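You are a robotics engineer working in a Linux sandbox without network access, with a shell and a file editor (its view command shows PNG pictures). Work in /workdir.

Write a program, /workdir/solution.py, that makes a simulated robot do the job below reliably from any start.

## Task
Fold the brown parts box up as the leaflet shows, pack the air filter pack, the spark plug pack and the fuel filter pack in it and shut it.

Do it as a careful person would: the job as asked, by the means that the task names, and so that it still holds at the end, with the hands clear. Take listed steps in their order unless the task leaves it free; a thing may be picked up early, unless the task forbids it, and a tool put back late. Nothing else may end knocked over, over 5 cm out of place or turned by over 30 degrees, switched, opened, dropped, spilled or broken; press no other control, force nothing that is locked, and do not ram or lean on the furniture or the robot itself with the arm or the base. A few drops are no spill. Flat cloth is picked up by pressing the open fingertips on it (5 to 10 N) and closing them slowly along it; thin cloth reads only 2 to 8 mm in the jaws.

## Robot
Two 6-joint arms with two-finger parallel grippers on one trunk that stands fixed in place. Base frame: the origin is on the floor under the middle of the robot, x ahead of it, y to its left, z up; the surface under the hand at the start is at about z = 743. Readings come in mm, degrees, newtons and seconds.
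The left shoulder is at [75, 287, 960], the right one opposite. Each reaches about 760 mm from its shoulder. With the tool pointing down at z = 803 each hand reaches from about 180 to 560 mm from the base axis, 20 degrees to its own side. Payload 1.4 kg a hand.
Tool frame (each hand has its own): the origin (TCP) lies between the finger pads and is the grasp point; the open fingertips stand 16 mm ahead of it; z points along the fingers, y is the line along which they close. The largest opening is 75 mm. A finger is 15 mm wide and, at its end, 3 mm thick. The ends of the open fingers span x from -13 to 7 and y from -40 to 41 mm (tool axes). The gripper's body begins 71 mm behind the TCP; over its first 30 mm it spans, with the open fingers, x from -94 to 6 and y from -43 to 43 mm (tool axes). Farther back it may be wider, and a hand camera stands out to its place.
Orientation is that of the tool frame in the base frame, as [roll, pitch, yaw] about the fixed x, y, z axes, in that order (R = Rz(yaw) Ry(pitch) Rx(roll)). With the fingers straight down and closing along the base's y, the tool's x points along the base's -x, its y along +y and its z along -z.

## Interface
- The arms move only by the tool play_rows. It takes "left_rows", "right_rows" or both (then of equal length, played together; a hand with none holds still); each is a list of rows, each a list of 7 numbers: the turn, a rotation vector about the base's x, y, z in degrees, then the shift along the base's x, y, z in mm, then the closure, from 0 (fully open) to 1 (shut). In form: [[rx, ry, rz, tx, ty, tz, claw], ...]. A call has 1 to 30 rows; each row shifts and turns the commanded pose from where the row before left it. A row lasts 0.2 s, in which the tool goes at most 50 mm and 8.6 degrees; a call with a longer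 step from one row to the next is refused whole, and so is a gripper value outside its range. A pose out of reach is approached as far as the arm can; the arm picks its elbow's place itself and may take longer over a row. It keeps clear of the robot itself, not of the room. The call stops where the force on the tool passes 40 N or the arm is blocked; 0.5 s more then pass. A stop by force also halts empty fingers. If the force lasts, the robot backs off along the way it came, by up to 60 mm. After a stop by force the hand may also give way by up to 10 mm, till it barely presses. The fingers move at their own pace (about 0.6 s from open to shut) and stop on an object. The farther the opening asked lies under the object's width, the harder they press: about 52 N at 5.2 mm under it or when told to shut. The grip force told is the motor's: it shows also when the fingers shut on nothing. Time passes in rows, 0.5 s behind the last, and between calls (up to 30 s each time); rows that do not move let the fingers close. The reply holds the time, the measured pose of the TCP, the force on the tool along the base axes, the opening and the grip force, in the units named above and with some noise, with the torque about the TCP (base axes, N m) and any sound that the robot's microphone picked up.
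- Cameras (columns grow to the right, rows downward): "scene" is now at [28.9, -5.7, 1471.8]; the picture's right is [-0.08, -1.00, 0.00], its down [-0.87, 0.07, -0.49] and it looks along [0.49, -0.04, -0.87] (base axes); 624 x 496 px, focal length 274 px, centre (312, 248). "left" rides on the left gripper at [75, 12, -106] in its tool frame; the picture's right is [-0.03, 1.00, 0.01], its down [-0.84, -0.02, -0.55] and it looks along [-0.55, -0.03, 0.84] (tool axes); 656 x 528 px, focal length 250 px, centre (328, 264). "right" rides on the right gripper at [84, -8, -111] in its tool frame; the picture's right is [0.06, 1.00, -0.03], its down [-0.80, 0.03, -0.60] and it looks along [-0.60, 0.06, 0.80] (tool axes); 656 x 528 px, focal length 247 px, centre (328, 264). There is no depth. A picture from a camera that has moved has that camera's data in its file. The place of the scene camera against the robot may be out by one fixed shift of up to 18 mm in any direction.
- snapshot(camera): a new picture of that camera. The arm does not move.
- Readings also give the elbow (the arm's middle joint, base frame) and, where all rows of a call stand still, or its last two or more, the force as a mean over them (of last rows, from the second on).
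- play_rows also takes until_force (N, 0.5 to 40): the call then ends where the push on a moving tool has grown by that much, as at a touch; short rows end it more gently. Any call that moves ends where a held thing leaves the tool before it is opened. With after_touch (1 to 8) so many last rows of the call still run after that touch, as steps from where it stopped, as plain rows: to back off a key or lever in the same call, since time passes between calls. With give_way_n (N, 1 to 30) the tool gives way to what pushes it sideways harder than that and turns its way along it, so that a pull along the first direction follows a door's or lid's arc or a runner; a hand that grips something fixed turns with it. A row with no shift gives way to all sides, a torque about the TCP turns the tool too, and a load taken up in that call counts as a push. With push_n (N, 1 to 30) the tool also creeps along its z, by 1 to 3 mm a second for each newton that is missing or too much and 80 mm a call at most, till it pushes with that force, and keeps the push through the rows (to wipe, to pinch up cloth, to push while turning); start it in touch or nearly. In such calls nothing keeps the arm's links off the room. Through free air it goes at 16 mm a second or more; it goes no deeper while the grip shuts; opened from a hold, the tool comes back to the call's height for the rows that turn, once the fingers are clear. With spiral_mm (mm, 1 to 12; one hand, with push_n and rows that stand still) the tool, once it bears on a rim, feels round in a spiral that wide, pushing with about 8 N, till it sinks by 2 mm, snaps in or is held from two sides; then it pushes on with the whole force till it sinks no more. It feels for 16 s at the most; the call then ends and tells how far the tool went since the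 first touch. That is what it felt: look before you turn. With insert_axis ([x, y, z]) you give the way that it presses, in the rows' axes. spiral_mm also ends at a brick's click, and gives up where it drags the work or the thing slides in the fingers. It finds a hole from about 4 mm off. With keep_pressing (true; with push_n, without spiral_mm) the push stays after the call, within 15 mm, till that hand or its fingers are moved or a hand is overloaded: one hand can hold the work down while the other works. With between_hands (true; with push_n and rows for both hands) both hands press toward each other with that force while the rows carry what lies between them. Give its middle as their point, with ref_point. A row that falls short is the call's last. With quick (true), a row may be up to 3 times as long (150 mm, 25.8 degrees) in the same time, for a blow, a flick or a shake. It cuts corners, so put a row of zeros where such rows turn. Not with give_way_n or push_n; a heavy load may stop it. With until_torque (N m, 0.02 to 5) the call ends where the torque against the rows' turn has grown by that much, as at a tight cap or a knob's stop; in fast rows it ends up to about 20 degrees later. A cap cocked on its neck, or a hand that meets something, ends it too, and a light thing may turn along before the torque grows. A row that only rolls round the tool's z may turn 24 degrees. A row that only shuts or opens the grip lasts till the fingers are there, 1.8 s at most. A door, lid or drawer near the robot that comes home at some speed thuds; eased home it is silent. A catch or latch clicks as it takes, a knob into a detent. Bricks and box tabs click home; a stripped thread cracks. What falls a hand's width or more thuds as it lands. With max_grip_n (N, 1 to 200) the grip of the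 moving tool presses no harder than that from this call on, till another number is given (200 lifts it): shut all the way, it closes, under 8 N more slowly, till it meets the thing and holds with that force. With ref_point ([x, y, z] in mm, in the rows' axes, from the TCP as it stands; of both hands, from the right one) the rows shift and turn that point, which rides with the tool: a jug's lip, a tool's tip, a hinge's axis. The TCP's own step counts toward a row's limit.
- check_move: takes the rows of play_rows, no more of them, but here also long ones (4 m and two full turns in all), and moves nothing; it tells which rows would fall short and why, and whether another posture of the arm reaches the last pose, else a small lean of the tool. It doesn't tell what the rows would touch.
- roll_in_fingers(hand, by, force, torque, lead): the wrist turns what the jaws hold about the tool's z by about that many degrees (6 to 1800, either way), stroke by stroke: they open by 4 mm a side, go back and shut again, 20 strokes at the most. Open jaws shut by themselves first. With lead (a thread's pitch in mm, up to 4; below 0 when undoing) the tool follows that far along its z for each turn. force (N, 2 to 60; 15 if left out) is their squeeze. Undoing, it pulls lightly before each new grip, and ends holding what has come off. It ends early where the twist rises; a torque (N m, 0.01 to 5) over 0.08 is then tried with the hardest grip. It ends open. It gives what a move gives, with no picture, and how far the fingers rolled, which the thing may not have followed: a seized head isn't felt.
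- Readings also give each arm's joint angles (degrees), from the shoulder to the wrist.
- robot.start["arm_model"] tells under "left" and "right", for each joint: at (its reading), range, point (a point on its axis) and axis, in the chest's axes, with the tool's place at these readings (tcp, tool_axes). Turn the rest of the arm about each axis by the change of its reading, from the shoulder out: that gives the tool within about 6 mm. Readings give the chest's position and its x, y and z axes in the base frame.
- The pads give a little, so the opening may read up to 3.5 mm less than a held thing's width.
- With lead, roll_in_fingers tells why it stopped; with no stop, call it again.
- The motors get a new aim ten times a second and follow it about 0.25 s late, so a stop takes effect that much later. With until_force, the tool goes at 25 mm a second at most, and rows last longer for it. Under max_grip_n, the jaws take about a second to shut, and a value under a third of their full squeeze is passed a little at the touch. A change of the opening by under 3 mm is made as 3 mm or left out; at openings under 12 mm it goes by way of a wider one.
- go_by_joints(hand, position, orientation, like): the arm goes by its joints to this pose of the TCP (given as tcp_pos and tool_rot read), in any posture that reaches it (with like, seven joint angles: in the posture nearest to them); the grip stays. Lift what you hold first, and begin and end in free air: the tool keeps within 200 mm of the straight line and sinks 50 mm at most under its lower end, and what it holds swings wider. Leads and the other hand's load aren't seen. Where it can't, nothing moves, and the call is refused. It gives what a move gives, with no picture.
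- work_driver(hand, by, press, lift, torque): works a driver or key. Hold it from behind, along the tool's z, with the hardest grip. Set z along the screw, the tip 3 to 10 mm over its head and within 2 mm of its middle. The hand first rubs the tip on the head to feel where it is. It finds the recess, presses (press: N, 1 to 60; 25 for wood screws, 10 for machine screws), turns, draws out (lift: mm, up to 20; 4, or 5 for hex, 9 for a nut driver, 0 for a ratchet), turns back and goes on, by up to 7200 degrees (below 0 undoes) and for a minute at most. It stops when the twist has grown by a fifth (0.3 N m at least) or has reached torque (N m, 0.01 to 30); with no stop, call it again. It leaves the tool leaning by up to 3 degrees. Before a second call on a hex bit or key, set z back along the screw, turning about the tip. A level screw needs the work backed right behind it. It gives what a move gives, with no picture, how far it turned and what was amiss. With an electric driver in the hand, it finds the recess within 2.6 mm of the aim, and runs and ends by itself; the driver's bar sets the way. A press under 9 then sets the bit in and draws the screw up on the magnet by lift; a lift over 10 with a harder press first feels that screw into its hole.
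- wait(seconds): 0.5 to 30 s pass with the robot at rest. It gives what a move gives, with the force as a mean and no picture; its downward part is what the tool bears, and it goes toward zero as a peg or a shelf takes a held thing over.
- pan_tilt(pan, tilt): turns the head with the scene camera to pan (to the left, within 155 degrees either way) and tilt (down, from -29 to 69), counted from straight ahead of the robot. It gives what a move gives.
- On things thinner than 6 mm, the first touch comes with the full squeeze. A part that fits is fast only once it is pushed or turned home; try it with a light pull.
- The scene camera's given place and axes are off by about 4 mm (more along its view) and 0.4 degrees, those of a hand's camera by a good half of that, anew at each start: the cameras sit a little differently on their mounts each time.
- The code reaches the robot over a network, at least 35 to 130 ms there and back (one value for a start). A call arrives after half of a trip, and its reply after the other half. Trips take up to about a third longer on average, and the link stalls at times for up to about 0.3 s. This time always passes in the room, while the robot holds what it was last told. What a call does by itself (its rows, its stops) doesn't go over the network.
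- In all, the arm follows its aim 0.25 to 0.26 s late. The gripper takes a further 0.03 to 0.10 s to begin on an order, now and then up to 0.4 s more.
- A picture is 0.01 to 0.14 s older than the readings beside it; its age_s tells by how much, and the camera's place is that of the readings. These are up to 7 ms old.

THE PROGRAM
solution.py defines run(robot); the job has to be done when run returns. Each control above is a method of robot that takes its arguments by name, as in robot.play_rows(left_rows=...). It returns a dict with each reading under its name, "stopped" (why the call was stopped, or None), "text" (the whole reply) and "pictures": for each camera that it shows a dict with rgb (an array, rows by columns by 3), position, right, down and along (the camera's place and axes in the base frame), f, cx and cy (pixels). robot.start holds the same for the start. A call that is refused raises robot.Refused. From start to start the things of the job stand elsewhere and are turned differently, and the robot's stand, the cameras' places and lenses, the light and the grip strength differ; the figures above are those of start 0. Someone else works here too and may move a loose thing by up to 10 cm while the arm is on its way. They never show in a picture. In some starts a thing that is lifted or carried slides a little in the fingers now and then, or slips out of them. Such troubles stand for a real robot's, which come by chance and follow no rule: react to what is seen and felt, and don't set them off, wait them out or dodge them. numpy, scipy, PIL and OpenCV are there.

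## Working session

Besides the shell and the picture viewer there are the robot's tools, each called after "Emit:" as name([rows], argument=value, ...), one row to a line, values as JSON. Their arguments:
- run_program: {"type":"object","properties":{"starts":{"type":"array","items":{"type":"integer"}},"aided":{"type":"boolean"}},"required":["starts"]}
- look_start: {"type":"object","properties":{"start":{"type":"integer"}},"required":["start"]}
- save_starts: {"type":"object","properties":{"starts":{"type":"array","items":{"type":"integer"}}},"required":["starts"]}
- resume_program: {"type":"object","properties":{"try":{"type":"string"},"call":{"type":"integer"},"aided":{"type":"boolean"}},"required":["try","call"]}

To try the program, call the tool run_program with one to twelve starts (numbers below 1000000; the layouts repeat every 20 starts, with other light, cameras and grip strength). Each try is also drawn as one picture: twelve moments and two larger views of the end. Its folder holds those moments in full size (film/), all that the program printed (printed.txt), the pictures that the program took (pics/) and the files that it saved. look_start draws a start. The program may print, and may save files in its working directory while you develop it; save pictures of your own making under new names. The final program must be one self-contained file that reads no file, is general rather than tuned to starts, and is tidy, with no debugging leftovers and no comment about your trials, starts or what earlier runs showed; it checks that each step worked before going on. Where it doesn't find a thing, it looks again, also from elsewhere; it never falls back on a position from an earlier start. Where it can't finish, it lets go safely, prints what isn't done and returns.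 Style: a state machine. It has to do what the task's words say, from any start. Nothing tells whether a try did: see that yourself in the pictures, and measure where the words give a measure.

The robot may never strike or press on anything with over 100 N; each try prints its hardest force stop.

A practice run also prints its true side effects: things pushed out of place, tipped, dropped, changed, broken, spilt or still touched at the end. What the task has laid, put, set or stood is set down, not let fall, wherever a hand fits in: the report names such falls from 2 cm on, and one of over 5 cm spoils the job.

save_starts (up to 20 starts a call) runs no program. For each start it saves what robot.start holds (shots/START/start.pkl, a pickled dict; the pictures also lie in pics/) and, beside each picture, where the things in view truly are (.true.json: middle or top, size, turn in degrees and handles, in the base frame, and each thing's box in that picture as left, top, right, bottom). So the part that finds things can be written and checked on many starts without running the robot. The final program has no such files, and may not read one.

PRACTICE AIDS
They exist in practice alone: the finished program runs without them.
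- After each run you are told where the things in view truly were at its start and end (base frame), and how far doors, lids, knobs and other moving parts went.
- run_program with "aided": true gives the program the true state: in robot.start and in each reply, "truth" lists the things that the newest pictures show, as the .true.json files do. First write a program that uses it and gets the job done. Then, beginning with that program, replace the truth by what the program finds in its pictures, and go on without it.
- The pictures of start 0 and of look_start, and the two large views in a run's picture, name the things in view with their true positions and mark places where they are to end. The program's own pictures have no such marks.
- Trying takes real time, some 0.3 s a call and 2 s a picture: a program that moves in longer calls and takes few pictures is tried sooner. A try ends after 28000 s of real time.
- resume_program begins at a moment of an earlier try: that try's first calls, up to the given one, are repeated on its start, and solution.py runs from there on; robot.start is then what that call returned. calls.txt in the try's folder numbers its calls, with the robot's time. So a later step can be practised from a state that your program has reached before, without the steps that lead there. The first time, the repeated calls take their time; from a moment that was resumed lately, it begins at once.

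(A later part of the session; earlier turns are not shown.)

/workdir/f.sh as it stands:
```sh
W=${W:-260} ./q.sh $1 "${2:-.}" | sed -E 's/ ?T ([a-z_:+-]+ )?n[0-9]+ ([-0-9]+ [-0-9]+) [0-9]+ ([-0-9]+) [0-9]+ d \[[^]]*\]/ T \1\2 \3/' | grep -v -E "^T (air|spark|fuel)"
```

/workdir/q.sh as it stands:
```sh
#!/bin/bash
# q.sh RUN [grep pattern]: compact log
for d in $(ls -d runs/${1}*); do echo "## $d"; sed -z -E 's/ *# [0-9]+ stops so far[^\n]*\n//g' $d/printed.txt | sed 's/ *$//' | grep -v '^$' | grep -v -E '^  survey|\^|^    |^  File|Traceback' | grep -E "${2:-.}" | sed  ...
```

Emit:
run_program(starts=[31,32,34,35,37,38,39,40,42], aided=true)

```text
start 31: the program ran to its end; ended at 980 s after 724 calls; force stops 0; side effects: none; picture: runs/076_start31/film.png
truly, at the start (base frame, mm): brown parts box middle [351.0, -48.0, 742.0], turned -15.0 degrees; air filter pack middle [449.0, -318.0, 752.0], turned -47.0 degrees; brown parts box inside top [352.0, -46.0, 743.0], turned -15.0 degrees; spark plug pack middle [287.0, -309.0, 752.0], turned 77.0 degrees; fuel filter pack middle [343.0, 340.0, 752.0], turned 141.0 degrees; brown parts box inner wall middle [309.0, -210.0, 742.0], turned to -0.0 degrees (shut 90.0, open 0.0); brown parts box wall top middle [316.0, -182.0, 742.0], turned to -0.0 degrees (shut 90.0, open 0.0); brown parts box left back ear middle [260.0, 87.0, 742.0], turned to 0.0 degrees (shut 90.0, open 0.0); brown parts box front wall middle [324.0, -153.0, 742.0], turned to -0.0 degrees (shut 90.0, open 0.0); brown parts box left side middle [232.0, -17.0, 742.0], turned to 0.0 degrees (shut 90.0, open 0.0); brown parts box back wall middle [379.0, 57.0, 742.0], turned to -0.0 degrees (shut 90.0, open 0.0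); brown parts box right front ear middle [443.0, -183.0, 742.0], turned to -0.0 degrees (shut 90.0, open 0.0); brown parts box left front ear middle [205.0, -121.0, 742.0], turned to -0.0 degrees (shut 90.0, open 0.0); brown parts box left lid wing middle [297.0, 188.0, 742.0], turned to 0.0 degrees (shut 90.0, open 0.0); brown parts box lid middle [405.0, 156.0, 742.0], turned to 0.0 degrees (shut 90.0, open 0.0); brown parts box right side middle [470.0, -79.0, 742.0], turned to 0.0 degrees (shut 90.0, open 0.0)
truly, at the end (base frame, mm): brown parts box wall top middle [380.0, -176.0, 795.0], turned to 88.2 degrees (shut 90.0, open 0.0); brown parts box front wall middle [380.0, -179.0, 768.0], turned to 89.5 degrees (shut 90.0, open 0.0); brown parts box inner wall middle [380.0, -172.0, 769.0], turned to 91.0 degrees (shut 90.0, open 0.0); brown parts box left side middle [291.0, -88.0, 768.0], turned to 89.7 degrees (shut 90.0, open 0.0); brown parts box left lid wing middle [300.0, -85.0, 771.0], turned to 101.0 degrees (shut 90.0, open 0.0); brown parts box lid middle [388.0, -90.0, 791.0], turned to 94.6 degrees (shut 90.0, open 0.0); brown parts box right side middle [484.0, -106.0, 768.0], turned to 89.7 degrees (shut 90.0, open 0.0); brown parts box right lid wing middle [479.0, -101.0, 771.0], turned to 90.6 degrees (shut 90.0, open 0.0); green shorts middle [402.0, -785.0, 767.0], its own corners (two of the hem, then the upper outer ends) [[445.0, -824.0, 742.0], [442.0, -697.0, 741.0], [443.0, -756.0, 753.0], [491.0, -787.0, 742.0]], the middle of its top edge [429.0, -645.0, 774.0], 24% lying open
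truly, parts that move: brown parts box inner wall turns from 90 (shut) to 0 (open) degrees: -0 at the start, -0 to 109.1 on the way, 91 at the end; brown parts box wall top turns from 90 (shut) to 0 (open) degrees: -0 at the start, -1.3 to 97 on the way, 88.2 at the end; brown parts box left back ear turns from 90 (shut) to 0 (open) degrees: 0 at the start, -26.9 to 165.5 on the way, 89.6 at the end; brown parts box front wall turns from 90 (shut) to 0 (open) degrees: -0 at the start, -0.1 to 90.7 on the way, 89.5 at the end; brown parts box left side turns from 90 (shut) to 0 (open) degrees: 0 at the start, 0 to 146.2 on the way, 89.7 at the end; brown parts box back wall turns from 90 (shut) to 0 (open) degrees: -0 at the start, -0.4 to 90.5 on the way, 87.8 at the end; brown parts box right front ear turns from 90 (shut) to 0 (open) degrees: -0 at the start, -28.9 to 160.5 on the way, 89.6 at the end; brown parts box left front ear turns from 90 (shut) to 0 (open) degrees: -0 at the start, -27 to 160.9 on the way, 89.6 at the end

start 32: the program ran to its end; ended at 1104 s after 784 calls; force stops 0; side effects: none; picture: runs/076_start32/film.png
truly, at the start (base frame, mm): brown parts box middle [380.0, -8.0, 751.0], turned 16.0 degrees; air filter pack middle [324.0, -358.0, 761.0], turned 1.0 degrees; brown parts box inside top [379.0, -6.0, 753.0], turned 16.0 degrees; spark plug pack middle [443.0, -247.0, 762.0], turned -145.0 degrees; fuel filter pack middle [264.0, 397.0, 762.0], turned -62.0 degrees; brown parts box inner wall middle [426.0, -169.0, 751.0], turned to -0.0 degrees (shut 90.0, open 0.0); brown parts box wall top middle [418.0, -140.0, 751.0], turned to -0.0 degrees (shut 90.0, open 0.0); brown parts box left front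 ear middle [291.0, -145.0, 751.0], turned to -0.0 degrees (shut 90.0, open 0.0); brown parts box back wall middle [350.0, 97.0, 751.0], turned to -0.0 degrees (shut 90.0, open 0.0); brown parts box lid middle [322.0, 196.0, 751.0], turned to 0.0 degrees (shut 90.0, open 0.0); brown parts box front wall middle [410.0, -112.0, 751.0], turned to -0.0 degrees (shut 90.0, open 0.0); brown parts box left lid wing middle [213.0, 168.0, 751.0], turned to 0.0 degrees (shut 90.0, open 0.0); brown parts box left back ear middle [232.0, 62.0, 751.0], turned to 0.0 degrees (shut 90.0, open 0.0); brown parts box right lid wing middle [429.0, 230.0, 751.0], turned to 0.0 degrees (shut 90.0, open 0.0); brown parts box lid flap middle [294.0, 290.0, 751.0], turned to 0.0 degrees (shut 90.0, open 0.0); brown parts box right back ear middle [468.0, 130.0, 751.0], turned to 0.0 degrees (shut 90.0, open 0.0)
truly, at the end (base frame, mm): brown parts box wall top middle [397.0, -172.0, 804.0], turned to 88.7 degrees (shut 90.0, open 0.0); brown parts box front wall middle [397.0, -175.0, 778.0], turned to 89.5 degrees (shut 90.0, open 0.0); brown parts box inner wall middle [397.0, -168.0, 778.0], turned to 90.5 degrees (shut 90.0, open 0.0); brown parts box left side middle [304.0, -89.0, 778.0], turned to 89.6 degrees (shut 90.0, open 0.0); brown parts box left lid wing middle [313.0, -85.0, 782.0], turned to 100.8 degrees (shut 90.0, open 0.0); brown parts box lid middle [401.0, -87.0, 802.0], turned to 93.9 degrees (shut 90.0, open 0.0)
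truly, parts that move: brown parts box inner wall turns from 90 (shut) to 0 (open) degrees: -0 at the start, -0 to 109.5 on the way, 90.5 at the end; brown parts box wall top turns from 90 (shut) to 0 (open) degrees: -0 at the start, -0.1 to 99.4 on the way, 88.7 at the end; brown parts box left front ear turns from 90 (shut) to 0 (open) degrees: -0 at the start, -13.2 to 160.1 on the way, 89.6 at the end; brown parts box back wall turns from 90 (shut) to 0 (open) degrees: -0 at the start, -1.5 to 90.5 on the way, 87.8 at the end; brown parts box lid turns from 90 (shut) to 0 (open) degrees: 0 at the start, -0.8 to 93.9 on the way, 93.9 at the end; brown parts box front wall turns from 90 (shut) to 0 (open) degrees: -0 at the start, -1.1 to 91.1 on the way, 89.5 at the end; brown parts box left lid wing turns from 90 (shut) to 0 (open) degrees: 0 at the start, 0 to 172 on the way, 100.8 at the end; brown parts box left back ear turns from 90 (shut) to 0 (open) degrees: 0 at the start, -13.1 to 165.9 on the way, 89.6 at the end

start 34: the program ran to its end; ended at 1025 s after 711 calls; force stops 0; side effects: none; picture: runs/076_start34/film.png
truly, at the start (base frame, mm): brown parts box middle [394.0, -10.0, 742.0], turned 3.0 degrees; air filter pack middle [302.0, -405.0, 753.0], turned -97.0 degrees; brown parts box inside top [394.0, -8.0, 744.0], turned 3.0 degrees; spark plug pack middle [470.0, -269.0, 753.0], turned -16.0 degrees; fuel filter pack middle [348.0, 380.0, 753.0], turned -24.0 degrees; brown parts box lid flap middle [377.0, 300.0, 742.0], turned to 0.0 degrees (shut 90.0, open 0.0); brown parts box left front ear middle [277.0, -124.0, 742.0], turned to -0.0 degrees (shut 90.0, open 0.0); brown parts box wall top middle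 [402.0, -148.0, 742.0], turned to -0.0 degrees (shut 90.0, open 0.0); brown parts box inner wall middle [403.0, -177.0, 742.0], turned to -0.0 degrees (shut 90.0, open 0.0); brown parts box front wall middle [400.0, -118.0, 742.0], turned to -0.0 degrees (shut 90.0, open 0.0); brown parts box left side middle [271.0, -16.0, 742.0], turned to 0.0 degrees (shut 90.0, open 0.0); brown parts box lid middle [382.0, 201.0, 742.0], turned to 0.0 degrees (shut 90.0, open 0.0); brown parts box left lid wing middle [270.0, 198.0, 742.0], turned to 0.0 degrees (shut 90.0, open 0.0); brown parts box right lid wing middle [495.0, 211.0, 742.0], turned to 0.0 degrees (shut 90.0, open 0.0); brown parts box right front ear middle [523.0, -110.0, 742.0], turned to -0.0 degrees (shut 90.0, open 0.0); brown parts box left back ear middle [265.0, 91.0, 742.0], turned to 0.0 degrees (shut 90.0, open 0.0)
truly, at the end (base frame, mm): brown parts box wall top middle [390.0, -179.0, 796.0], turned to 88.7 degrees (shut 90.0, open 0.0); brown parts box front wall middle [390.0, -182.0, 769.0], turned to 89.5 degrees (shut 90.0, open 0.0); brown parts box inner wall middle [390.0, -175.0, 770.0], turned to 90.6 degrees (shut 90.0, open 0.0); brown parts box left side middle [296.0, -97.0, 769.0], turned to 89.6 degrees (shut 90.0, open 0.0); brown parts box left lid wing middle [305.0, -93.0, 773.0], turned to 102.1 degrees (shut 90.0, open 0.0); brown parts box lid middle [393.0, -94.0, 793.0], turned to 94.1 degrees (shut 90.0, open 0.0)
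truly, parts that move: brown parts box lid flap turns from 90 (shut) to 0 (open) degrees: 0 at the start, 0 to 125.2 on the way, 85.7 at the end; brown parts box left front ear turns from 90 (shut) to 0 (open) degrees: -0 at the start, -22.1 to 159.2 on the way, 89.6 at the end; brown parts box wall top turns from 90 (shut) to 0 (open) degrees: -0 at the start, -0.1 to 97.2 on the way, 88.7 at the end; brown parts box inner wall turns from 90 (shut) to 0 (open) degrees: -0 at the start, -0 to 110.2 on the way, 90.6 at the end; brown parts box front wall turns from 90 (shut) to 0 (open) degrees: -0 at the start, -0.1 to 90.7 on the way, 89.5 at the end; brown parts box left side turns from 90 (shut) to 0 (open) degrees: 0 at the start, 0 to 144.4 on the way, 89.6 at the end; brown parts box lid turns from 90 (shut) to 0 (open) degrees: 0 at the start, -0.5 to 94.1 on the way, 94.1 at the end; brown parts box left lid wing turns from 90 (shut) to 0 (open) degrees: 0 at the start, 0 to 172 on the way, 102.1 at the end

start 35: the program ran to its end; ended at 783 s after 554 calls; force stops 0; side effects: none; picture: runs/076_start35/film.png
truly, at the start (base frame, mm): brown parts box middle [437.0, 137.0, 741.0], turned -156.0 degrees; air filter pack middle [510.0, -293.0, 751.0], turned -103.0 degrees; brown parts box inside top [438.0, 135.0, 742.0], turned -156.0 degrees; spark plug pack middle [555.0, 339.0, 751.0], turned 97.0 degrees; fuel filter pack middle [357.0, -278.0, 751.0], turned 117.0 degrees; brown parts box front wall middle [393.0, 236.0, 741.0], turned to -0.0 degrees (shut 90.0, open 0.0); brown parts box wall top middle [381.0, 263.0, 741.0], turned to -0.0 degrees (shut 90.0, open 0.0); brown parts box right back ear middle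 [368.0, -11.0, 741.0], turned to 0.0 degrees (shut 90.0, open 0.0); brown parts box right front ear middle [281.0, 186.0, 741.0], turned to -0.0 degrees (shut 90.0, open 0.0); brown parts box inner wall middle [370.0, 290.0, 741.0], turned to -0.0 degrees (shut 90.0, open 0.0); brown parts box right lid wing middle [421.0, -105.0, 741.0], turned to 0.0 degrees (shut 90.0, open 0.0); brown parts box right side middle [325.0, 87.0, 741.0], turned to 0.0 degrees (shut 90.0, open 0.0); brown parts box left front ear middle [506.0, 285.0, 741.0], turned to -0.0 degrees (shut 90.0, open 0.0); brown parts box left side middle [550.0, 187.0, 741.0], turned to 0.0 degrees (shut 90.0, open 0.0); brown parts box back wall middle [481.0, 38.0, 741.0], turned to -0.0 degrees (shut 90.0, open 0.0); brown parts box lid middle [523.0, -56.0, 741.0], turned to 0.0 degrees (shut 90.0, open 0.0)
truly, at the end (base frame, mm): brown parts box middle [410.0, 82.0, 741.0], turned -178.0 degrees; air filter pack middle [400.0, -372.0, 751.0], turned -180.0 degrees; brown parts box inside top [410.0, 81.0, 742.0], turned -178.0 degrees; spark plug pack middle [404.0, 387.0, 751.0], turned -1.0 degrees; fuel filter pack middle [385.0, -448.0, 751.0], turned 0.0 degrees; brown parts box wall top middle [405.0, 198.0, 786.0], turned to 23.3 degrees (shut 90.0, open 0.0); brown parts box inner wall middle [406.0, 176.0, 802.0], turned to 75.0 degrees (shut 90.0, open 0.0); brown parts box right front ear middle [336.0, 160.0, 770.0], turned to 85.8 degrees (shut 90.0, open 0.0); brown parts box lid flap middle [422.0, -227.0, 741.0], turned to 0.0 degrees (shut 90.0, open 0.0); brown parts box front wall middle [406.0, 180.0, 762.0], turned to 51.8 degrees (shut 90.0, open 0.0); brown parts box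 right lid wing middle [306.0, -137.0, 741.0], turned to 0.1 degrees (shut 90.0, open 0.0); brown parts box left front ear middle [476.0, 166.0, 770.0], turned to 85.2 degrees (shut 90.0, open 0.0); brown parts box right side middle [310.0, 78.0, 767.0], turned to 83.7 degrees (shut 90.0, open 0.0); brown parts box lid middle [418.0, -129.0, 741.0], turned to 0.0 degrees (shut 90.0, open 0.0)
truly, parts that move: brown parts box front wall turns from 90 (shut) to 0 (open) degrees: -0 at the start, -0.1 to 91 on the way, 51.8 at the end; brown parts box wall top turns from 90 (shut) to 0 (open) degrees: -0 at the start, -6.6 to 97.4 on the way, 23.3 at the end; brown parts box right back ear turns from 90 (shut) to 0 (open) degrees: 0 at the start, -19.2 to 163.5 on the way, 86.5 at the end; brown parts box right front ear turns from 90 (shut) to 0 (open) degrees: -0 at the start, -19.3 to 157.4 on the way, 85.8 at the end; brown parts box inner wall turns from 90 (shut) to 0 (open) degrees: -0 at the start, -0 to 130.9 on the way, 75 at the end; brown parts box right lid wing turns from 90 (shut) to 0 (open) degrees: 0 at the start, 0 to 0.1 on the way, 0.1 at the end; brown parts box right side turns from 90 (shut) to 0 (open) degrees: 0 at the start, 0 to 143.3 on the way, 83.7 at the end; brown parts box left front ear turns from 90 (shut) to 0 (open) degrees: -0 at the start, -22 to 160 on the way, 85.2 at the end

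start 37: the program ran to its end; ended at 698 s after 499 calls; force stops 1, the hardest at 40 N; side effects: none; picture: runs/076_start37/film.png
truly, at the start (base frame, mm): brown parts box middle [505.0, 17.0, 745.0], turned 53.0 degrees; air filter pack middle [387.0, -386.0, 754.0], turned 50.0 degrees; brown parts box inside top [504.0, 18.0, 747.0], turned 53.0 degrees; spark plug pack middle [574.0, -274.0, 756.0], turned 158.0 degrees; fuel filter pack middle [582.0, 317.0, 755.0], turned 85.0 degrees; brown parts box left lid wing middle [266.0, 57.0, 745.0], turned to 0.0 degrees (shut 90.0, open 0.0); brown parts box lid middle [336.0, 144.0, 745.0], turned to -0.0 degrees (shut 90.0, open 0.0); brown parts box back wall middle [418.0, 82.0, 745.0], turned to -0.0 degrees (shut 90.0, open 0.0); brown parts box left back ear middle [345.0, -16.0, 745.0], turned to 0.0 degrees (shut 90.0, open 0.0); brown parts box lid flap middle [258.0, 204.0, 745.0], turned to -0.0 degrees (shut 90.0, open 0.0); brown parts box right lid wing middle [401.0, 236.0, 745.0], turned to 0.0 degrees (shut 90.0, open 0.0); brown parts box left side middle [431.0, -81.0, 745.0], turned to 0.0 degrees (shut 90.0, open 0.0); brown parts box right back ear middle [493.0, 180.0, 745.0], turned to 0.0 degrees (shut 90.0, open 0.0); brown parts box right side middle [579.0, 116.0, 745.0], turned to -0.0 degrees (shut 90.0, open 0.0); brown parts box left front ear middle [517.0, -146.0, 745.0], turned to -0.0 degrees (shut 90.0, open 0.0); brown parts box front wall middle [591.0, -48.0, 745.0], turned to -0.0 degrees (shut 90.0, open 0.0)
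truly, at the end (base frame, mm): brown parts box middle [396.0, -80.0, 745.0], turned 1.0 degrees; air filter pack middle [387.0, -386.0, 754.0], turned 50.0 degrees; brown parts box inside top [396.0, -78.0, 747.0], turned 1.0 degrees; spark plug pack middle [464.0, -409.0, 756.0], turned -135.0 degrees; fuel filter pack middle [383.0, 384.0, 755.0], turned 1.0 degrees; brown parts box inner wall middle [397.0, -182.0, 816.0], turned to 20.2 degrees (shut 90.0, open 0.0); brown parts box wall top middle [398.0, -194.0, 790.0], turned to 46.1 degrees (shut 90.0, open 0.0); brown parts box left front ear middle [326.0, -160.0, 775.0], turned to 87.6 degrees (shut 90.0, open 0.0); brown parts box lid flap middle [392.0, 230.0, 745.0], turned to 0.0 degrees (shut 90.0, open 0.0); brown parts box front wall middle [397.0, -178.0, 766.0], turned to 51.1 degrees (shut 90.0, open 0.0); brown parts box left lid wing middle [281.0, 133.0, 745.0], turned to 0.0 degrees (shut 90.0, open 0.0); brown parts box right front ear middle [467.0, -161.0, 774.0], turned to 82.6 degrees (shut 90.0, open 0.0); brown parts box left side middle [296.0, -81.0, 772.0], turned to 83.0 degrees (shut 90.0, open 0.0); brown parts box lid middle [393.0, 131.0, 745.0], turned to -0.0 degrees (shut 90.0, open 0.0); brown parts box right side middle [495.0, -78.0, 772.0], turned to 84.2 degrees (shut 90.0, open 0.0); brown parts box right lid wing middle [505.0, 136.0, 745.0], turned to 0.1 degrees (shut 90.0, open 0.0)
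truly, parts that move: brown parts box left lid wing turns from 90 (shut) to 0 (open) degrees: 0 at the start, 0 to 0 on the way, 0 at the end; brown parts box lid turns from 90 (shut) to 0 (open) degrees: -0 at the start, -0 to 0.1 on the way, -0 at the end; brown parts box back wall turns from 90 (shut) to 0 (open) degrees: -0 at the start, -0.2 to 0.3 on the way, -0 at the end; brown parts box left back ear turns from 90 (shut) to 0 (open) degrees: 0 at the start, -20.2 to 162.3 on the way, 86.1 at the end; brown parts box lid flap turns from 90 (shut) to 0 (open) degrees: -0 at the start, -0 to -0 on the way, 0 at the end; brown parts box right lid wing turns from 90 (shut) to 0 (open) degrees: 0 at the start, 0 to 0.1 on the way, 0.1 at the end; brown parts box left side turns from 90 (shut) to 0 (open) degrees: 0 at the start, 0 to 143.8 on the way, 83 at the end; brown parts box right back ear turns from 90 (shut) to 0 (open) degrees: 0 at the start, -24.9 to 159.4 on the way, 84.4 at the end

start 38: the program ran to its end; ended at 1124 s after 783 calls; force stops 0; side effects: none; picture: runs/076_start38/film.png
truly, at the start (base frame, mm): brown parts box middle [504.0, 94.0, 750.0], turned 141.0 degrees; air filter pack middle [493.0, -242.0, 760.0], turned -1.0 degrees; brown parts box inside top [503.0, 92.0, 751.0], turned 141.0 degrees; spark plug pack middle [369.0, 368.0, 760.0], turned 145.0 degrees; fuel filter pack middle [285.0, -296.0, 760.0], turned 102.0 degrees; brown parts box right side middle [408.0, 171.0, 750.0], turned to 0.0 degrees (shut 90.0, open 0.0); brown parts box right back ear middle [341.0, 88.0, 750.0], turned to 0.0 degrees (shut 90.0, open 0.0); brown parts box right lid wing middle [281.0, -2.0, 750.0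], turned to 0.0 degrees (shut 90.0, open 0.0); brown parts box right front ear middle [476.0, 255.0, 750.0], turned to -0.0 degrees (shut 90.0, open 0.0); brown parts box lid flap middle [308.0, -146.0, 750.0], turned to 0.0 degrees (shut 90.0, open 0.0); brown parts box lid middle [370.0, -70.0, 750.0], turned to 0.0 degrees (shut 90.0, open 0.0); brown parts box back wall middle [435.0, 10.0, 750.0], turned to -0.0 degrees (shut 90.0, open 0.0); brown parts box front wall middle [572.0, 178.0, 750.0], turned to -0.0 degrees (shut 90.0, open 0.0); brown parts box left lid wing middle [456.0, -144.0, 750.0], turned to 0.0 degrees (shut 90.0, open 0.0); brown parts box wall top middle [591.0, 201.0, 750.0], turned to -0.0 degrees (shut 90.0, open 0.0); brown parts box inner wall middle [610.0, 224.0, 750.0], turned to -0.0 degrees (shut 90.0, open 0.0)
truly, at the end (base frame, mm): brown parts box middle [404.0, 75.0, 750.0], turned 175.0 degrees; air filter pack middle [404.0, 76.0, 763.0], turned 85.0 degrees; brown parts box inside top [403.0, 73.0, 751.0], turned 175.0 degrees; spark plug pack middle [347.0, 82.0, 763.0], turned -94.0 degrees; fuel filter pack middle [461.0, 70.0, 763.0], turned 84.0 degrees; brown parts box lid flap middle [379.0, -233.0, 757.0], turned to 18.5 degrees (shut 90.0, open 0.0); brown parts box wall top middle [410.0, 153.0, 803.0], turned to 91.0 degrees (shut 90.0, open 0.0); brown parts box right lid wing middle [274.0, -130.0, 753.0], turned to 8.6 degrees (shut 90.0, open 0.0); brown parts box front wall middle [410.0, 156.0, 777.0], turned to 89.5 degrees (shut 90.0, open 0.0); brown parts box inner wall middle [410.0, 149.0, 777.0], turned to 88.2 degrees (shut 90.0, open 0.0); brown parts box lid middle [387.0, -136.0, 750.0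], turned to -0.0 degrees (shut 90.0, open 0.0); brown parts box right side middle [307.0, 82.0, 777.0], turned to 89.3 degrees (shut 90.0, open 0.0); brown parts box left lid wing middle [474.0, -146.0, 770.0], turned to 102.4 degrees (shut 90.0, open 0.0)
truly, parts that move: brown parts box right side turns from 90 (shut) to 0 (open) degrees: 0 at the start, 0 to 143.2 on the way, 89.3 at the end; brown parts box right back ear turns from 90 (shut) to 0 (open) degrees: 0 at the start, -18.8 to 163.1 on the way, 86.1 at the end; brown parts box right lid wing turns from 90 (shut) to 0 (open) degrees: 0 at the start, 0 to 20.7 on the way, 8.6 at the end; brown parts box right front ear turns from 90 (shut) to 0 (open) degrees: -0 at the start, -18.9 to 159.6 on the way, 89.6 at the end; brown parts box lid flap turns from 90 (shut) to 0 (open) degrees: 0 at the start, 0 to 41.3 on the way, 18.5 at the end; brown parts box lid turns from 90 (shut) to 0 (open) degrees: 0 at the start, -0.1 to 0.4 on the way, -0 at the end; brown parts box back wall turns from 90 (shut) to 0 (open) degrees: -0 at the start, -0.6 to 0.1 on the way, 0 at the end; brown parts box front wall turns from 90 (shut) to 0 (open) degrees: -0 at the start, -0.9 to 90.5 on the way, 89.5 at the end

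start 39: the program ran to its end; ended at 1096 s after 783 calls; force stops 0; side effects: none; picture: runs/076_start39/film.png
truly, at the start (base frame, mm): brown parts box middle [452.0, -132.0, 732.0], turned -39.0 degrees; air filter pack middle [517.0, 266.0, 741.0], turned -61.0 degrees; brown parts box inside top [453.0, -131.0, 733.0], turned -39.0 degrees; spark plug pack middle [562.0, -315.0, 743.0], turned 72.0 degrees; fuel filter pack middle [436.0, -462.0, 743.0], turned -67.0 degrees; brown parts box left side middle [356.0, -54.0, 732.0], turned to 0.0 degrees (shut 90.0, open 0.0); brown parts box left back ear middle [424.0, 29.0, 732.0], turned to 0.0 degrees (shut 90.0, open 0.0); brown parts box left front ear middle [289.0, -138.0, 732.0], turned to -0.0 degrees (shut 90.0, open 0.0); brown parts box left lid wing middle [499.0, 106.0, 732.0], turned to 0.0 degrees (shut 90.0, open 0.0); brown parts box back wall middle [520.0, -48.0, 732.0], turned to -0.0 degrees (shut 90.0, open 0.0); brown parts box front wall middle [384.0, -216.0, 732.0], turned to -0.0 degrees (shut 90.0, open 0.0); brown parts box wall top middle [365.0, -239.0, 732.0], turned to -0.0 degrees (shut 90.0, open 0.0); brown parts box inner wall middle [346.0, -262.0, 732.0], turned to -0.0 degrees (shut 90.0, open 0.0); brown parts box lid middle [585.0, 32.0, 732.0], turned to 0.0 degrees (shut 90.0, open 0.0); brown parts box right side middle [548.0, -209.0, 732.0], turned to 0.0 degrees (shut 90.0, open 0.0); brown parts box right back ear middle [615.0, -126.0, 732.0], turned to 0.0 degrees (shut 90.0, open 0.0)
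truly, at the end (base frame, mm): brown parts box middle [406.0, -100.0, 732.0], turned -13.0 degrees; brown parts box wall top middle [389.0, -176.0, 785.0], turned to 89.3 degrees (shut 90.0, open 0.0); brown parts box front wall middle [388.0, -180.0, 758.0], turned to 89.5 degrees (shut 90.0, open 0.0); brown parts box inner wall middle [390.0, -173.0, 759.0], turned to 89.9 degrees (shut 90.0, open 0.0); brown parts box lid middle [408.0, -93.0, 782.0], turned to 93.9 degrees (shut 90.0, open 0.0); brown parts box left side middle [312.0, -78.0, 758.0], turned to 89.6 degrees (shut 90.0, open 0.0); brown parts box left lid wing middle [321.0, -76.0, 762.0], turned to 100.3 degrees (shut 90.0, open 0.0); brown parts box right lid wing middle [493.0, -115.0, 762.0], turned to 102.2 degrees (shut 90.0, open 0.0); brown parts box right side middle [500.0, -121.0, 758.0], turned to 89.6 degrees (shut 90.0, open 0.0)
truly, parts that move: brown parts box left side turns from 90 (shut) to 0 (open) degrees: 0 at the start, 0 to 145.6 on the way, 89.6 at the end; brown parts box left back ear turns from 90 (shut) to 0 (open) degrees: 0 at the start, -25.3 to 166.7 on the way, 89.5 at the end; brown parts box left front ear turns from 90 (shut) to 0 (open) degrees: -0 at the start, -25.4 to 162.2 on the way, 89.6 at the end; brown parts box left lid wing turns from 90 (shut) to 0 (open) degrees: 0 at the start, 0 to 172 on the way, 100.3 at the end; brown parts box back wall turns from 90 (shut) to 0 (open) degrees: -0 at the start, -2.1 to 90.5 on the way, 87.8 at the end; brown parts box front wall turns from 90 (shut) to 0 (open) degrees: -0 at the start, -0.7 to 90.5 on the way, 89.5 at the end; brown parts box wall top turns from 90 (shut) to 0 (open) degrees: -0 at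 the start, -0.1 to 97.5 on the way, 89.3 at the end; brown parts box inner wall turns from 90 (shut) to 0 (open) degrees: -0 at the start, -0.1 to 108.6 on the way, 89.9 at the end

start 40: the program ran to its end; ended at 1271 s after 922 calls; force stops 0; side effects: none; picture: runs/076_start40/film.png
truly, at the start (base frame, mm): brown parts box middle [376.0, -61.0, 744.0], turned 11.0 degrees; air filter pack middle [496.0, 367.0, 753.0], turned 2.0 degrees; brown parts box inside top [376.0, -60.0, 746.0], turned 11.0 degrees; spark plug pack middle [508.0, -373.0, 756.0], turned -12.0 degrees; fuel filter pack middle [581.0, -200.0, 754.0], turned -77.0 degrees; brown parts box back wall middle [356.0, 45.0, 744.0], turned to -0.0 degrees (shut 90.0, open 0.0); brown parts box lid middle [338.0, 147.0, 744.0], turned to 0.0 degrees (shut 90.0, open 0.0); brown parts box left back ear middle [236.0, 22.0, 744.0], turned to 0.0 degrees (shut 90.0, open 0.0); brown parts box left lid wing middle [226.0, 129.0, 744.0], turned to 0.0 degrees (shut 90.0, open 0.0); brown parts box right lid wing middle [448.0, 170.0, 744.0], turned to 0.0 degrees (shut 90.0, open 0.0); brown parts box lid flap middle [320.0, 243.0, 744.0], turned to 0.0 degrees (shut 90.0, open 0.0); brown parts box left front ear middle [275.0, -189.0, 744.0], turned to -0.0 degrees (shut 90.0, open 0.0); brown parts box right back ear middle [477.0, 67.0, 744.0], turned to 0.0 degrees (shut 90.0, open 0.0); brown parts box left side middle [255.0, -84.0, 744.0], turned to 0.0 degrees (shut 90.0, open 0.0); brown parts box front wall middle [396.0, -168.0, 744.0], turned to -0.0 degrees (shut 90.0, open 0.0); brown parts box wall top middle [401.0, -197.0, 744.0], turned to -0.0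 degrees (shut 90.0, open 0.0)
truly, at the end (base frame, mm): brown parts box middle [397.0, -120.0, 744.0], turned -4.0 degrees; air filter pack middle [390.0, -105.0, 756.0], turned -91.0 degrees; brown parts box inside top [397.0, -118.0, 746.0], turned -4.0 degrees; spark plug pack middle [341.0, -107.0, 759.0], turned 85.0 degrees; fuel filter pack middle [455.0, -114.0, 757.0], turned -95.0 degrees; brown parts box left front ear middle [324.0, -193.0, 771.0], turned to 89.6 degrees (shut 90.0, open 0.0); brown parts box wall top middle [391.0, -198.0, 797.0], turned to 88.1 degrees (shut 90.0, open 0.0); brown parts box front wall middle [391.0, -201.0, 771.0], turned to 89.5 degrees (shut 90.0, open 0.0); brown parts box inner wall middle [391.0, -194.0, 771.0], turned to 91.1 degrees (shut 90.0, open 0.0); brown parts box left side middle [300.0, -112.0, 771.0], turned to 89.2 degrees (shut 90.0, open 0.0); brown parts box lid flap middle [401.0, -58.0, 938.0], turned to 65.2 degrees (shut 90.0, open 0.0); brown parts box left lid wing middle [292.0, -16.0, 862.0], turned to 9.4 degrees (shut 90.0, open 0.0); brown parts box right side middle [492.0, -127.0, 771.0], turned to 91.4 degrees (shut 90.0, open 0.0); brown parts box left back ear middle [335.0, -36.0, 771.0], turned to 88.7 degrees (shut 90.0, open 0.0); brown parts box lid middle [404.0, -20.0, 859.0], turned to 53.5 degrees (shut 90.0, open 0.0)
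truly, parts that move: brown parts box back wall turns from 90 (shut) to 0 (open) degrees: -0 at the start, -0.2 to 90.5 on the way, 49 at the end; brown parts box lid turns from 90 (shut) to 0 (open) degrees: 0 at the start, -1.2 to 91.4 on the way, 53.5 at the end; brown parts box left back ear turns from 90 (shut) to 0 (open) degrees: 0 at the start, -24.9 to 163.4 on the way, 88.7 at the end; brown parts box left lid wing turns from 90 (shut) to 0 (open) degrees: 0 at the start, 0 to 48.6 on the way, 9.4 at the end; brown parts box right lid wing turns from 90 (shut) to 0 (open) degrees: 0 at the start, 0 to 172 on the way, 102.4 at the end; brown parts box lid flap turns from 90 (shut) to 0 (open) degrees: 0 at the start, 0 to 118.1 on the way, 65.2 at the end; brown parts box left front ear turns from 90 (shut) to 0 (open) degrees: -0 at the start, -24.9 to 161.1 on the way, 89.6 at the end; brown parts box right back ear turns from 90 (shut) to 0 (open) degrees: 0 at the start, -33.7 to 160.1 on the way, 88.4 at the end

start 42: the program ran to its end; ended at 1060 s after 772 calls; force stops 0; side effects: none; picture: runs/076_start42/film.png
truly, at the start (base frame, mm): brown parts box middle [278.0, 39.0, 735.0], turned 13.0 degrees; air filter pack middle [335.0, 443.0, 745.0], turned -150.0 degrees; brown parts box inside top [278.0, 41.0, 737.0], turned 13.0 degrees; spark plug pack middle [331.0, -286.0, 746.0], turned 20.0 degrees; fuel filter pack middle [225.0, -218.0, 746.0], turned 167.0 degrees; brown parts box wall top middle [308.0, -96.0, 735.0], turned to -0.0 degrees (shut 90.0, open 0.0); brown parts box inner wall middle [315.0, -124.0, 735.0], turned to -0.0 degrees (shut 90.0, open 0.0); brown parts box right back ear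 middle [375.0, 171.0, 735.0], turned to 0.0 degrees (shut 90.0, open 0.0); brown parts box front wall middle [302.0, -66.0, 735.0], turned to -0.0 degrees (shut 90.0, open 0.0); brown parts box right lid wing middle [342.0, 273.0, 735.0], turned to 0.0 degrees (shut 90.0, open 0.0); brown parts box back wall middle [255.0, 145.0, 735.0], turned to -0.0 degrees (shut 90.0, open 0.0); brown parts box right side middle [399.0, 66.0, 735.0], turned to 0.0 degrees (shut 90.0, open 0.0); brown parts box right front ear middle [422.0, -39.0, 735.0], turned to -0.0 degrees (shut 90.0, open 0.0); brown parts box left front ear middle [182.0, -92.0, 735.0], turned to -0.0 degrees (shut 90.0, open 0.0); brown parts box lid middle [232.0, 245.0, 735.0], turned to 0.0 degrees (shut 90.0, open 0.0); brown parts box left side middle [158.0, 12.0, 735.0], turned to 0.0 degrees (shut 90.0, open 0.0)
truly, at the end (base frame, mm): brown parts box wall top middle [374.0, -202.0, 788.0], turned to 88.7 degrees (shut 90.0, open 0.0); brown parts box front wall middle [374.0, -205.0, 762.0], turned to 89.5 degrees (shut 90.0, open 0.0); brown parts box inner wall middle [374.0, -198.0, 762.0], turned to 90.5 degrees (shut 90.0, open 0.0); brown parts box left side middle [275.0, -125.0, 762.0], turned to 89.7 degrees (shut 90.0, open 0.0); brown parts box left lid wing middle [284.0, -121.0, 765.0], turned to 100.9 degrees (shut 90.0, open 0.0); brown parts box lid middle [372.0, -116.0, 785.0], turned to 94.4 degrees (shut 90.0, open 0.0); brown parts box right lid wing middle [460.0, -117.0, 765.0], turned to 100.7 degrees (shut 90.0, open 0.0); brown parts box right side middle [469.0, -122.0, 762.0], turned to 89.7 degrees (shut 90.0, open 0.0); green shorts middle [359.0, -784.0, 761.0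], its own corners (two of the hem, then the upper outer ends) [[402.0, -822.0, 735.0], [399.0, -696.0, 735.0], [401.0, -755.0, 746.0], [449.0, -786.0, 735.0]], the middle of its top edge [385.0, -644.0, 767.0], 24% lying open; brown parts box back wall middle [371.0, -41.0, 762.0], turned to 87.8 degrees (shut 90.0, open 0.0)
truly, parts that move: brown parts box wall top turns from 90 (shut) to 0 (open) degrees: -0 at the start, -0 to 97.1 on the way, 88.7 at the end; brown parts box inner wall turns from 90 (shut) to 0 (open) degrees: -0 at the start, -0.2 to 109.6 on the way, 90.5 at the end; brown parts box right back ear turns from 90 (shut) to 0 (open) degrees: 0 at the start, -19.8 to 163.3 on the way, 89.4 at the end; brown parts box front wall turns from 90 (shut) to 0 (open) degrees: -0 at the start, -0.1 to 91 on the way, 89.5 at the end; brown parts box right lid wing turns from 90 (shut) to 0 (open) degrees: 0 at the start, 0 to 172 on the way, 100.7 at the end; brown parts box back wall turns from 90 (shut) to 0 (open) degrees: -0 at the start, -0.1 to 90.5 on the way, 87.8 at the end; brown parts box right side turns from 90 (shut) to 0 (open) degrees: 0 at the start, 0 to 143.6 on the way, 89.7 at the end; brown parts box right front ear turns from 90 (shut) to 0 (open) degrees: -0 at the start, -19.9 to 159.9 on the way, 89.6 at the end
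```

```bash
cd /workdir; W=130 ./q.sh 076 '##|Trouble|[0-9] stopped'
```

```text
## runs/076_start31
## runs/076_start32
!! Trouble clear 54 the spark is not between the fingers move_pack pick
!! Trouble ears 338 the box is not where it was pry sight_panel sight_box
!! Trouble ears 354 the box is not where it was pry sight_panel sight_box
## runs/076_start34
## runs/076_start35
!! Trouble front 438 the front wall is not rolled up between the fingers roll_front
!! Trouble front 470 the front wall is not rolled up between the fingers roll_front
!! Trouble lock 518 the box is not where it was sight_box
!! Trouble front 545 the front wall is not rolled up between the fingers roll_front
## runs/076_start37
 # 447 stopped in row 2 (right hand): the force on the tool passed its limit at 40 N (the readings are from after the stop); 
!! Trouble front 448 the front wall is not rolled up between the fingers roll_front
!! Trouble front 469 the inner wall is not between the fingers raise_front
!! Trouble front 490 the inner wall is not between the fingers raise_front
## runs/076_start38
!! Trouble pack 499 the air is not between the fingers box_pack move_pack pick
!! Trouble wings 719 the finger has missed the panel wing- g fold_lid_panel overfold
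!! Trouble wings 752 the box is not to be seen find_box
!! Trouble wings 780 the box is not to be seen find_box
## runs/076_start39
## runs/076_start40
!! Trouble back 896 the box is not where it was clamp sight_box
!! Trouble back 906 the box is not where it was clamp sight_box
!! Trouble back 917 the front wall is not between the fingers clamp
## runs/076_start42
!! Trouble clear 32 the spark is not between the fingers move_pack pick
```

```bash
cd /workdir && for r in 35 37; do ./f.sh 076_start$r | awk '/== front/{f=1} f{print} /T clear/{if(f)exit}' | cut -c1-130 | sed -E 's/T [0-9]+ -?[0-9]+ -?[0-9]+/T/'; done
```

```text
== front call 383 t 539.2
 hold right [-1.3 6.4 -7.6] [0 -0.9 24.1]
 locate left 0.46 [-1.1 0.5] {'inner': 7}
 locate left 0.45 [0.2 0.8] {'inner': 6}
 18/1/-4 27/0/-1 33/0/1 39/1/2 44/1/3 52/2/2
 pinch 2.0 [2.6 -150.1 15.8] T front=3 rim=17 inner=33
 carried 2.0 [89.7 73.3] T front=90 rim=0 fear-=90 inner=1 fear+=90
 slid 56.4 [48 50.6] T front=42 rim=3 fear-=86 inner=8 fear+=85
 pinch 2.4 [47.6 50.1] T front=49 inner=3
 rim 15 5 2.7 [43.7 51.3] T rim=10
 rim 30 5 2.7 [46.8 51.1] T front=53 rim=14
 rim 45 7 3.1 [48.2 51.4] T front=57 rim=20
 rim 60 11 4.4 [23.4 56.9] T front=29 rim=63
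 rim 75 9 4.4 [24 54.9] T rim=73
 rim 88 8 2.4 [13.4 58.3] T front=14 rim=89 inner=6
 T crease_rim 412 83 -178 front=38 rim=44 inner=10
 roll -150 [0.7 -150.4 75 ] T
 roll -115 [0.7 -114.9 73.9] T front=48
 roll -90 [-0.2 -89.4 72.3] T front=64 rim=55 inner=13
 roll -68 [-1.9 -66.5 65.9] T front=82 rim=62 fear-=88 fear+=88
 roll -44 [-2.7 -45.6 58.3] T front=91 rim=64 fear-=99 inner=21 fear+=99
 pinch 20.7 [-2.5 -75.1 17.5]
 pinch 20.1 [-2.4 -75.3 17.4]
 pinch 17.3 [-2.9 -75.1 17.6]
 T rim=79 fear-=90 inner=87 side-=89 fear+=90 side+=89
!! Trouble front 438 the front wall is not rolled up between the fingers roll_front
 T clear 412 83 -178 front=51 rim=53 fear-=86 inner=46 side-=84 fear+=85 side+=85
== front call 391 t 547.4
 hold left [-2.8 9.9 -5.8] [-2.1 1.6 23.9]
 locate right 0.67 [-3.2 -3.3] {'inner': 17}
 24/1/-6 33/0/-1 38/0/1 44/1/2 49/1/3 52/2/2
 pinch 2.1 [1.6 -150.1 17.1] T rim=20 inner=32
 carried 2.1 [88.8 79.1] T side+=82 front=83 fear+=88 rim=3 inner=3
 slid 56.8 [47 52.3] T front=39 fear+=81 inner=10
 pinch 2.3 [46.7 51.8] T front=45 rim=6 inner=5
 rim 15 5 2.3 [32.9 54.1] T front=34 rim=22
 rim 30 2 2.3 [39.9 52.3] T front=39 rim=24
 rim 45 2 2.3 [37.1 52.7] T front=37 rim=35 inner=8
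 rim 60 3 2.3 [33.7 52.9] T front=33 rim=49
 rim 75 4 2.3 [25.9 53.6] T front=25 rim=68
 rim 88 4 2.3 [20.1 53.6] T front=19 rim=82
 rim 100 4 2.3 [19.6 52.7] T rim=90
 T crease_rim 398 -79 1 front=33 rim=46 inner=11
 roll -150 [1 -151.4 74.2] T
 roll -115 [-0.3 -116.7 74 ] T front=41 inner=13
 roll -90 [0.3 -91.1 69.5] T front=57 rim=57 inner=16
 roll -68 [0.6 -68.1 63.5] T front=72 fear+=86 rim=68 inner=18
 roll -44 [0.4 -45.1 58.5] T side-=83 fear-=109 front=90 fear+=110 rim=65
 pinch 31.7 [-0.9 -63.8 48.3]
 pinch 15.9 [-1 -68.2 50.4]
 # 447 stopped in row 2 (right hand): the force on the tool passed its limit at 40 N (the readings are from after the stop); 
 pinch 10.1 [-1.3 -70.6 57.2]
 T side-=85 side+=87 fear-=97 fear+=93
!! Trouble front 448 the front wall is not rolled up between the fingers roll_front
 T clear 399 -79 1 side-=83 fear-=88 front=51 fear+=84 rim=46
```

```bash
cd /workdir && for d in runs/075_start{30,31,37,39,42} runs/076*; do echo -n "${d:5} "; ./f.sh $(basename $d) | awk '/roll -44/{f=1} f{print} /T latch_front|Trouble/{if(f)exit}' | sed -E 's/T [0-9]+ -?[0-9]+ -?[0-9]+//; s/roll -44 \[[^]]*\]//; s/\[[-0-9.]+ +([-0-9.]+) +([-0-9.]+) *\]/(\1,\2)/; s/ pinch / /; s/ latch / L/; s/side[+-]=[0-9]+//g; s/ #.*//; s/T latch_front [0-9]+ -?[0-9]+ -?[0-9]+//; s/!!.*//; s/fear/e/g; s/\.[0-9],/,/; s/\.[0-9]\)/)/' | tr '\n' ' ' | sed 's/  */ /g' | cut -c1-330; echo; done
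```

```text
075_start30  inner=24 rim=70 front=89 e-=95 e+=94 18.5 (-71,12) 8.7 (-76,12) 8.3 (-76,12) inner=110 e-=90 e+=90 L0 8.3 (-77,10) 0 L-6 9.2 (-77,10) 0 L-12 12.1 (-78,9) 2 inner=100 rim=79 

075_start31  inner=24 rim=69 front=91 e+=96 e-=97 20.1 (-74,14) 8.9 (-78,14) 8.4 (-78,14) inner=110 rim=71 e+=90 e-=90 L0 8.4 (-79,12) 0 L-6 9.3 (-80,12) 0 L-12 12.3 (-81,12) 2 inner=100 rim=79 

075_start37  e-=107 front=85 e+=89 inner=28 17.5 (-67,23) 16.8 (-66,23) 8.7 (-70,22) e-=90 front=90 rim=71 inner=109 L0 8.5 (-71,20) 0 L-6 9.0 (-70,20) 0 L-12 10.8 (-70,20) 2 rim=78 inner=101 

075_start39  e-=95 front=90 inner=24 e+=97 21.3 (-71,14) 17.1 (-72,15) 8.4 (-76,15) e-=90 rim=70 inner=110 e+=90 L0 8.4 (-77,12) 0 L-6 9.4 (-77,11) 0 L-12 12.2 (-77,11) 2 rim=80 inner=100 

075_start42  inner=27 front=90 e+=95 e-=96 18.5 (-73,10) 8.7 (-77,10) 8.4 (-77,10) rim=71 inner=109 e+=90 e-=90 L0 8.4 (-79,8) 0 L-6 9.2 (-80,8) 0 L-12 11.8 (-80,8) 0 L-12 12.9 (-81,8) 2 rim=79 inner=100 

076_start31  inner=26 front=91 e+=95 e-=99 21.7 (-69,10) 8.9 (-73,10) 8.6 (-74,10) inner=109 rim=71 e+=90 e-=90 L0 8.4 (-75,9) 0 L-6 8.9 (-74,9) 0 L-12 11.0 (-74,8) 0 L-12 12.0 (-75,8) 2 inner=100 rim=79 

076_start32  rim=65 e-=112 front=86 e+=103 29.9 (-69,43) 15.4 (-74,21) 8.6 (-76,21) inner=110 rim=71 e-=90 front=90 e+=90 L0 8.6 (-77,20) 0 L-6 9.0 (-78,20) 0 L-12 11.4 (-78,20) 2 inner=100 rim=79 

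076_start34  e-=102 front=91 e+=97 21.8 (-67,14) 15.4 (-69,14) 8.4 (-72,14) e-=90 rim=70 inner=110 e+=90 L0 8.4 (-74,13) 0 L-6 9.0 (-73,13) 0 L-12 10.6 (-73,13) 0 L-12 12.3 (-74,12) 2 rim=79 inner=100 

076_start35  front=91 rim=64 e-=99 inner=21 e+=99 20.7 (-75,17) 20.1 (-75,17) 17.3 (-75,17) rim=79 e-=90 inner=87 e+=90 

076_start37  e-=109 front=90 e+=110 rim=65 31.7 (-63,48) 15.9 (-68,50) 10.1 (-70,57) e-=97 e+=93 

076_start38  e-=104 front=88 inner=21 e+=97 21.9 (-73,15) 20.7 (-73,15) 8.4 (-78,15) e-=90 front=90 inner=109 e+=90 L0 8.4 (-80,15) 0 L-6 9.0 (-80,14) 0 L-12 11.4 (-81,14) 0 L-12 12.0 (-81,14) 2 rim=79 inner=100 

076_start39  e-=100 front=89 e+=107 21.3 (-72,13) 19.9 (-72,14) 8.4 (-76,14) e-=90 inner=109 e+=90 L0 8.4 (-78,11) 0 L-6 9.1 (-77,10) 0 L-12 11.5 (-77,10) 2 rim=80 inner=99 

076_start40  e-=104 front=90 inner=19 e+=94 20.2 (-70,13) 16.0 (-70,13) 8.5 (-74,14) e-=90 inner=111 e+=90 L0 8.5 (-75,12) 0 L-6 9.0 (-75,11) 0 L-12 11.7 (-76,11) 0 L-12 12.2 (-76,11) 2 rim=79 inner=100 

076_start42  inner=19 front=91 e+=100 e-=106 19.9 (-74,13) 8.7 (-78,13) 8.4 (-78,13) rim=70 inner=110 e+=90 e-=90 L0 8.4 (-79,12) 0 L-6 9.5 (-80,12) 0 L-12 12.6 (-81,12) 2 rim=79 inner=100 
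```

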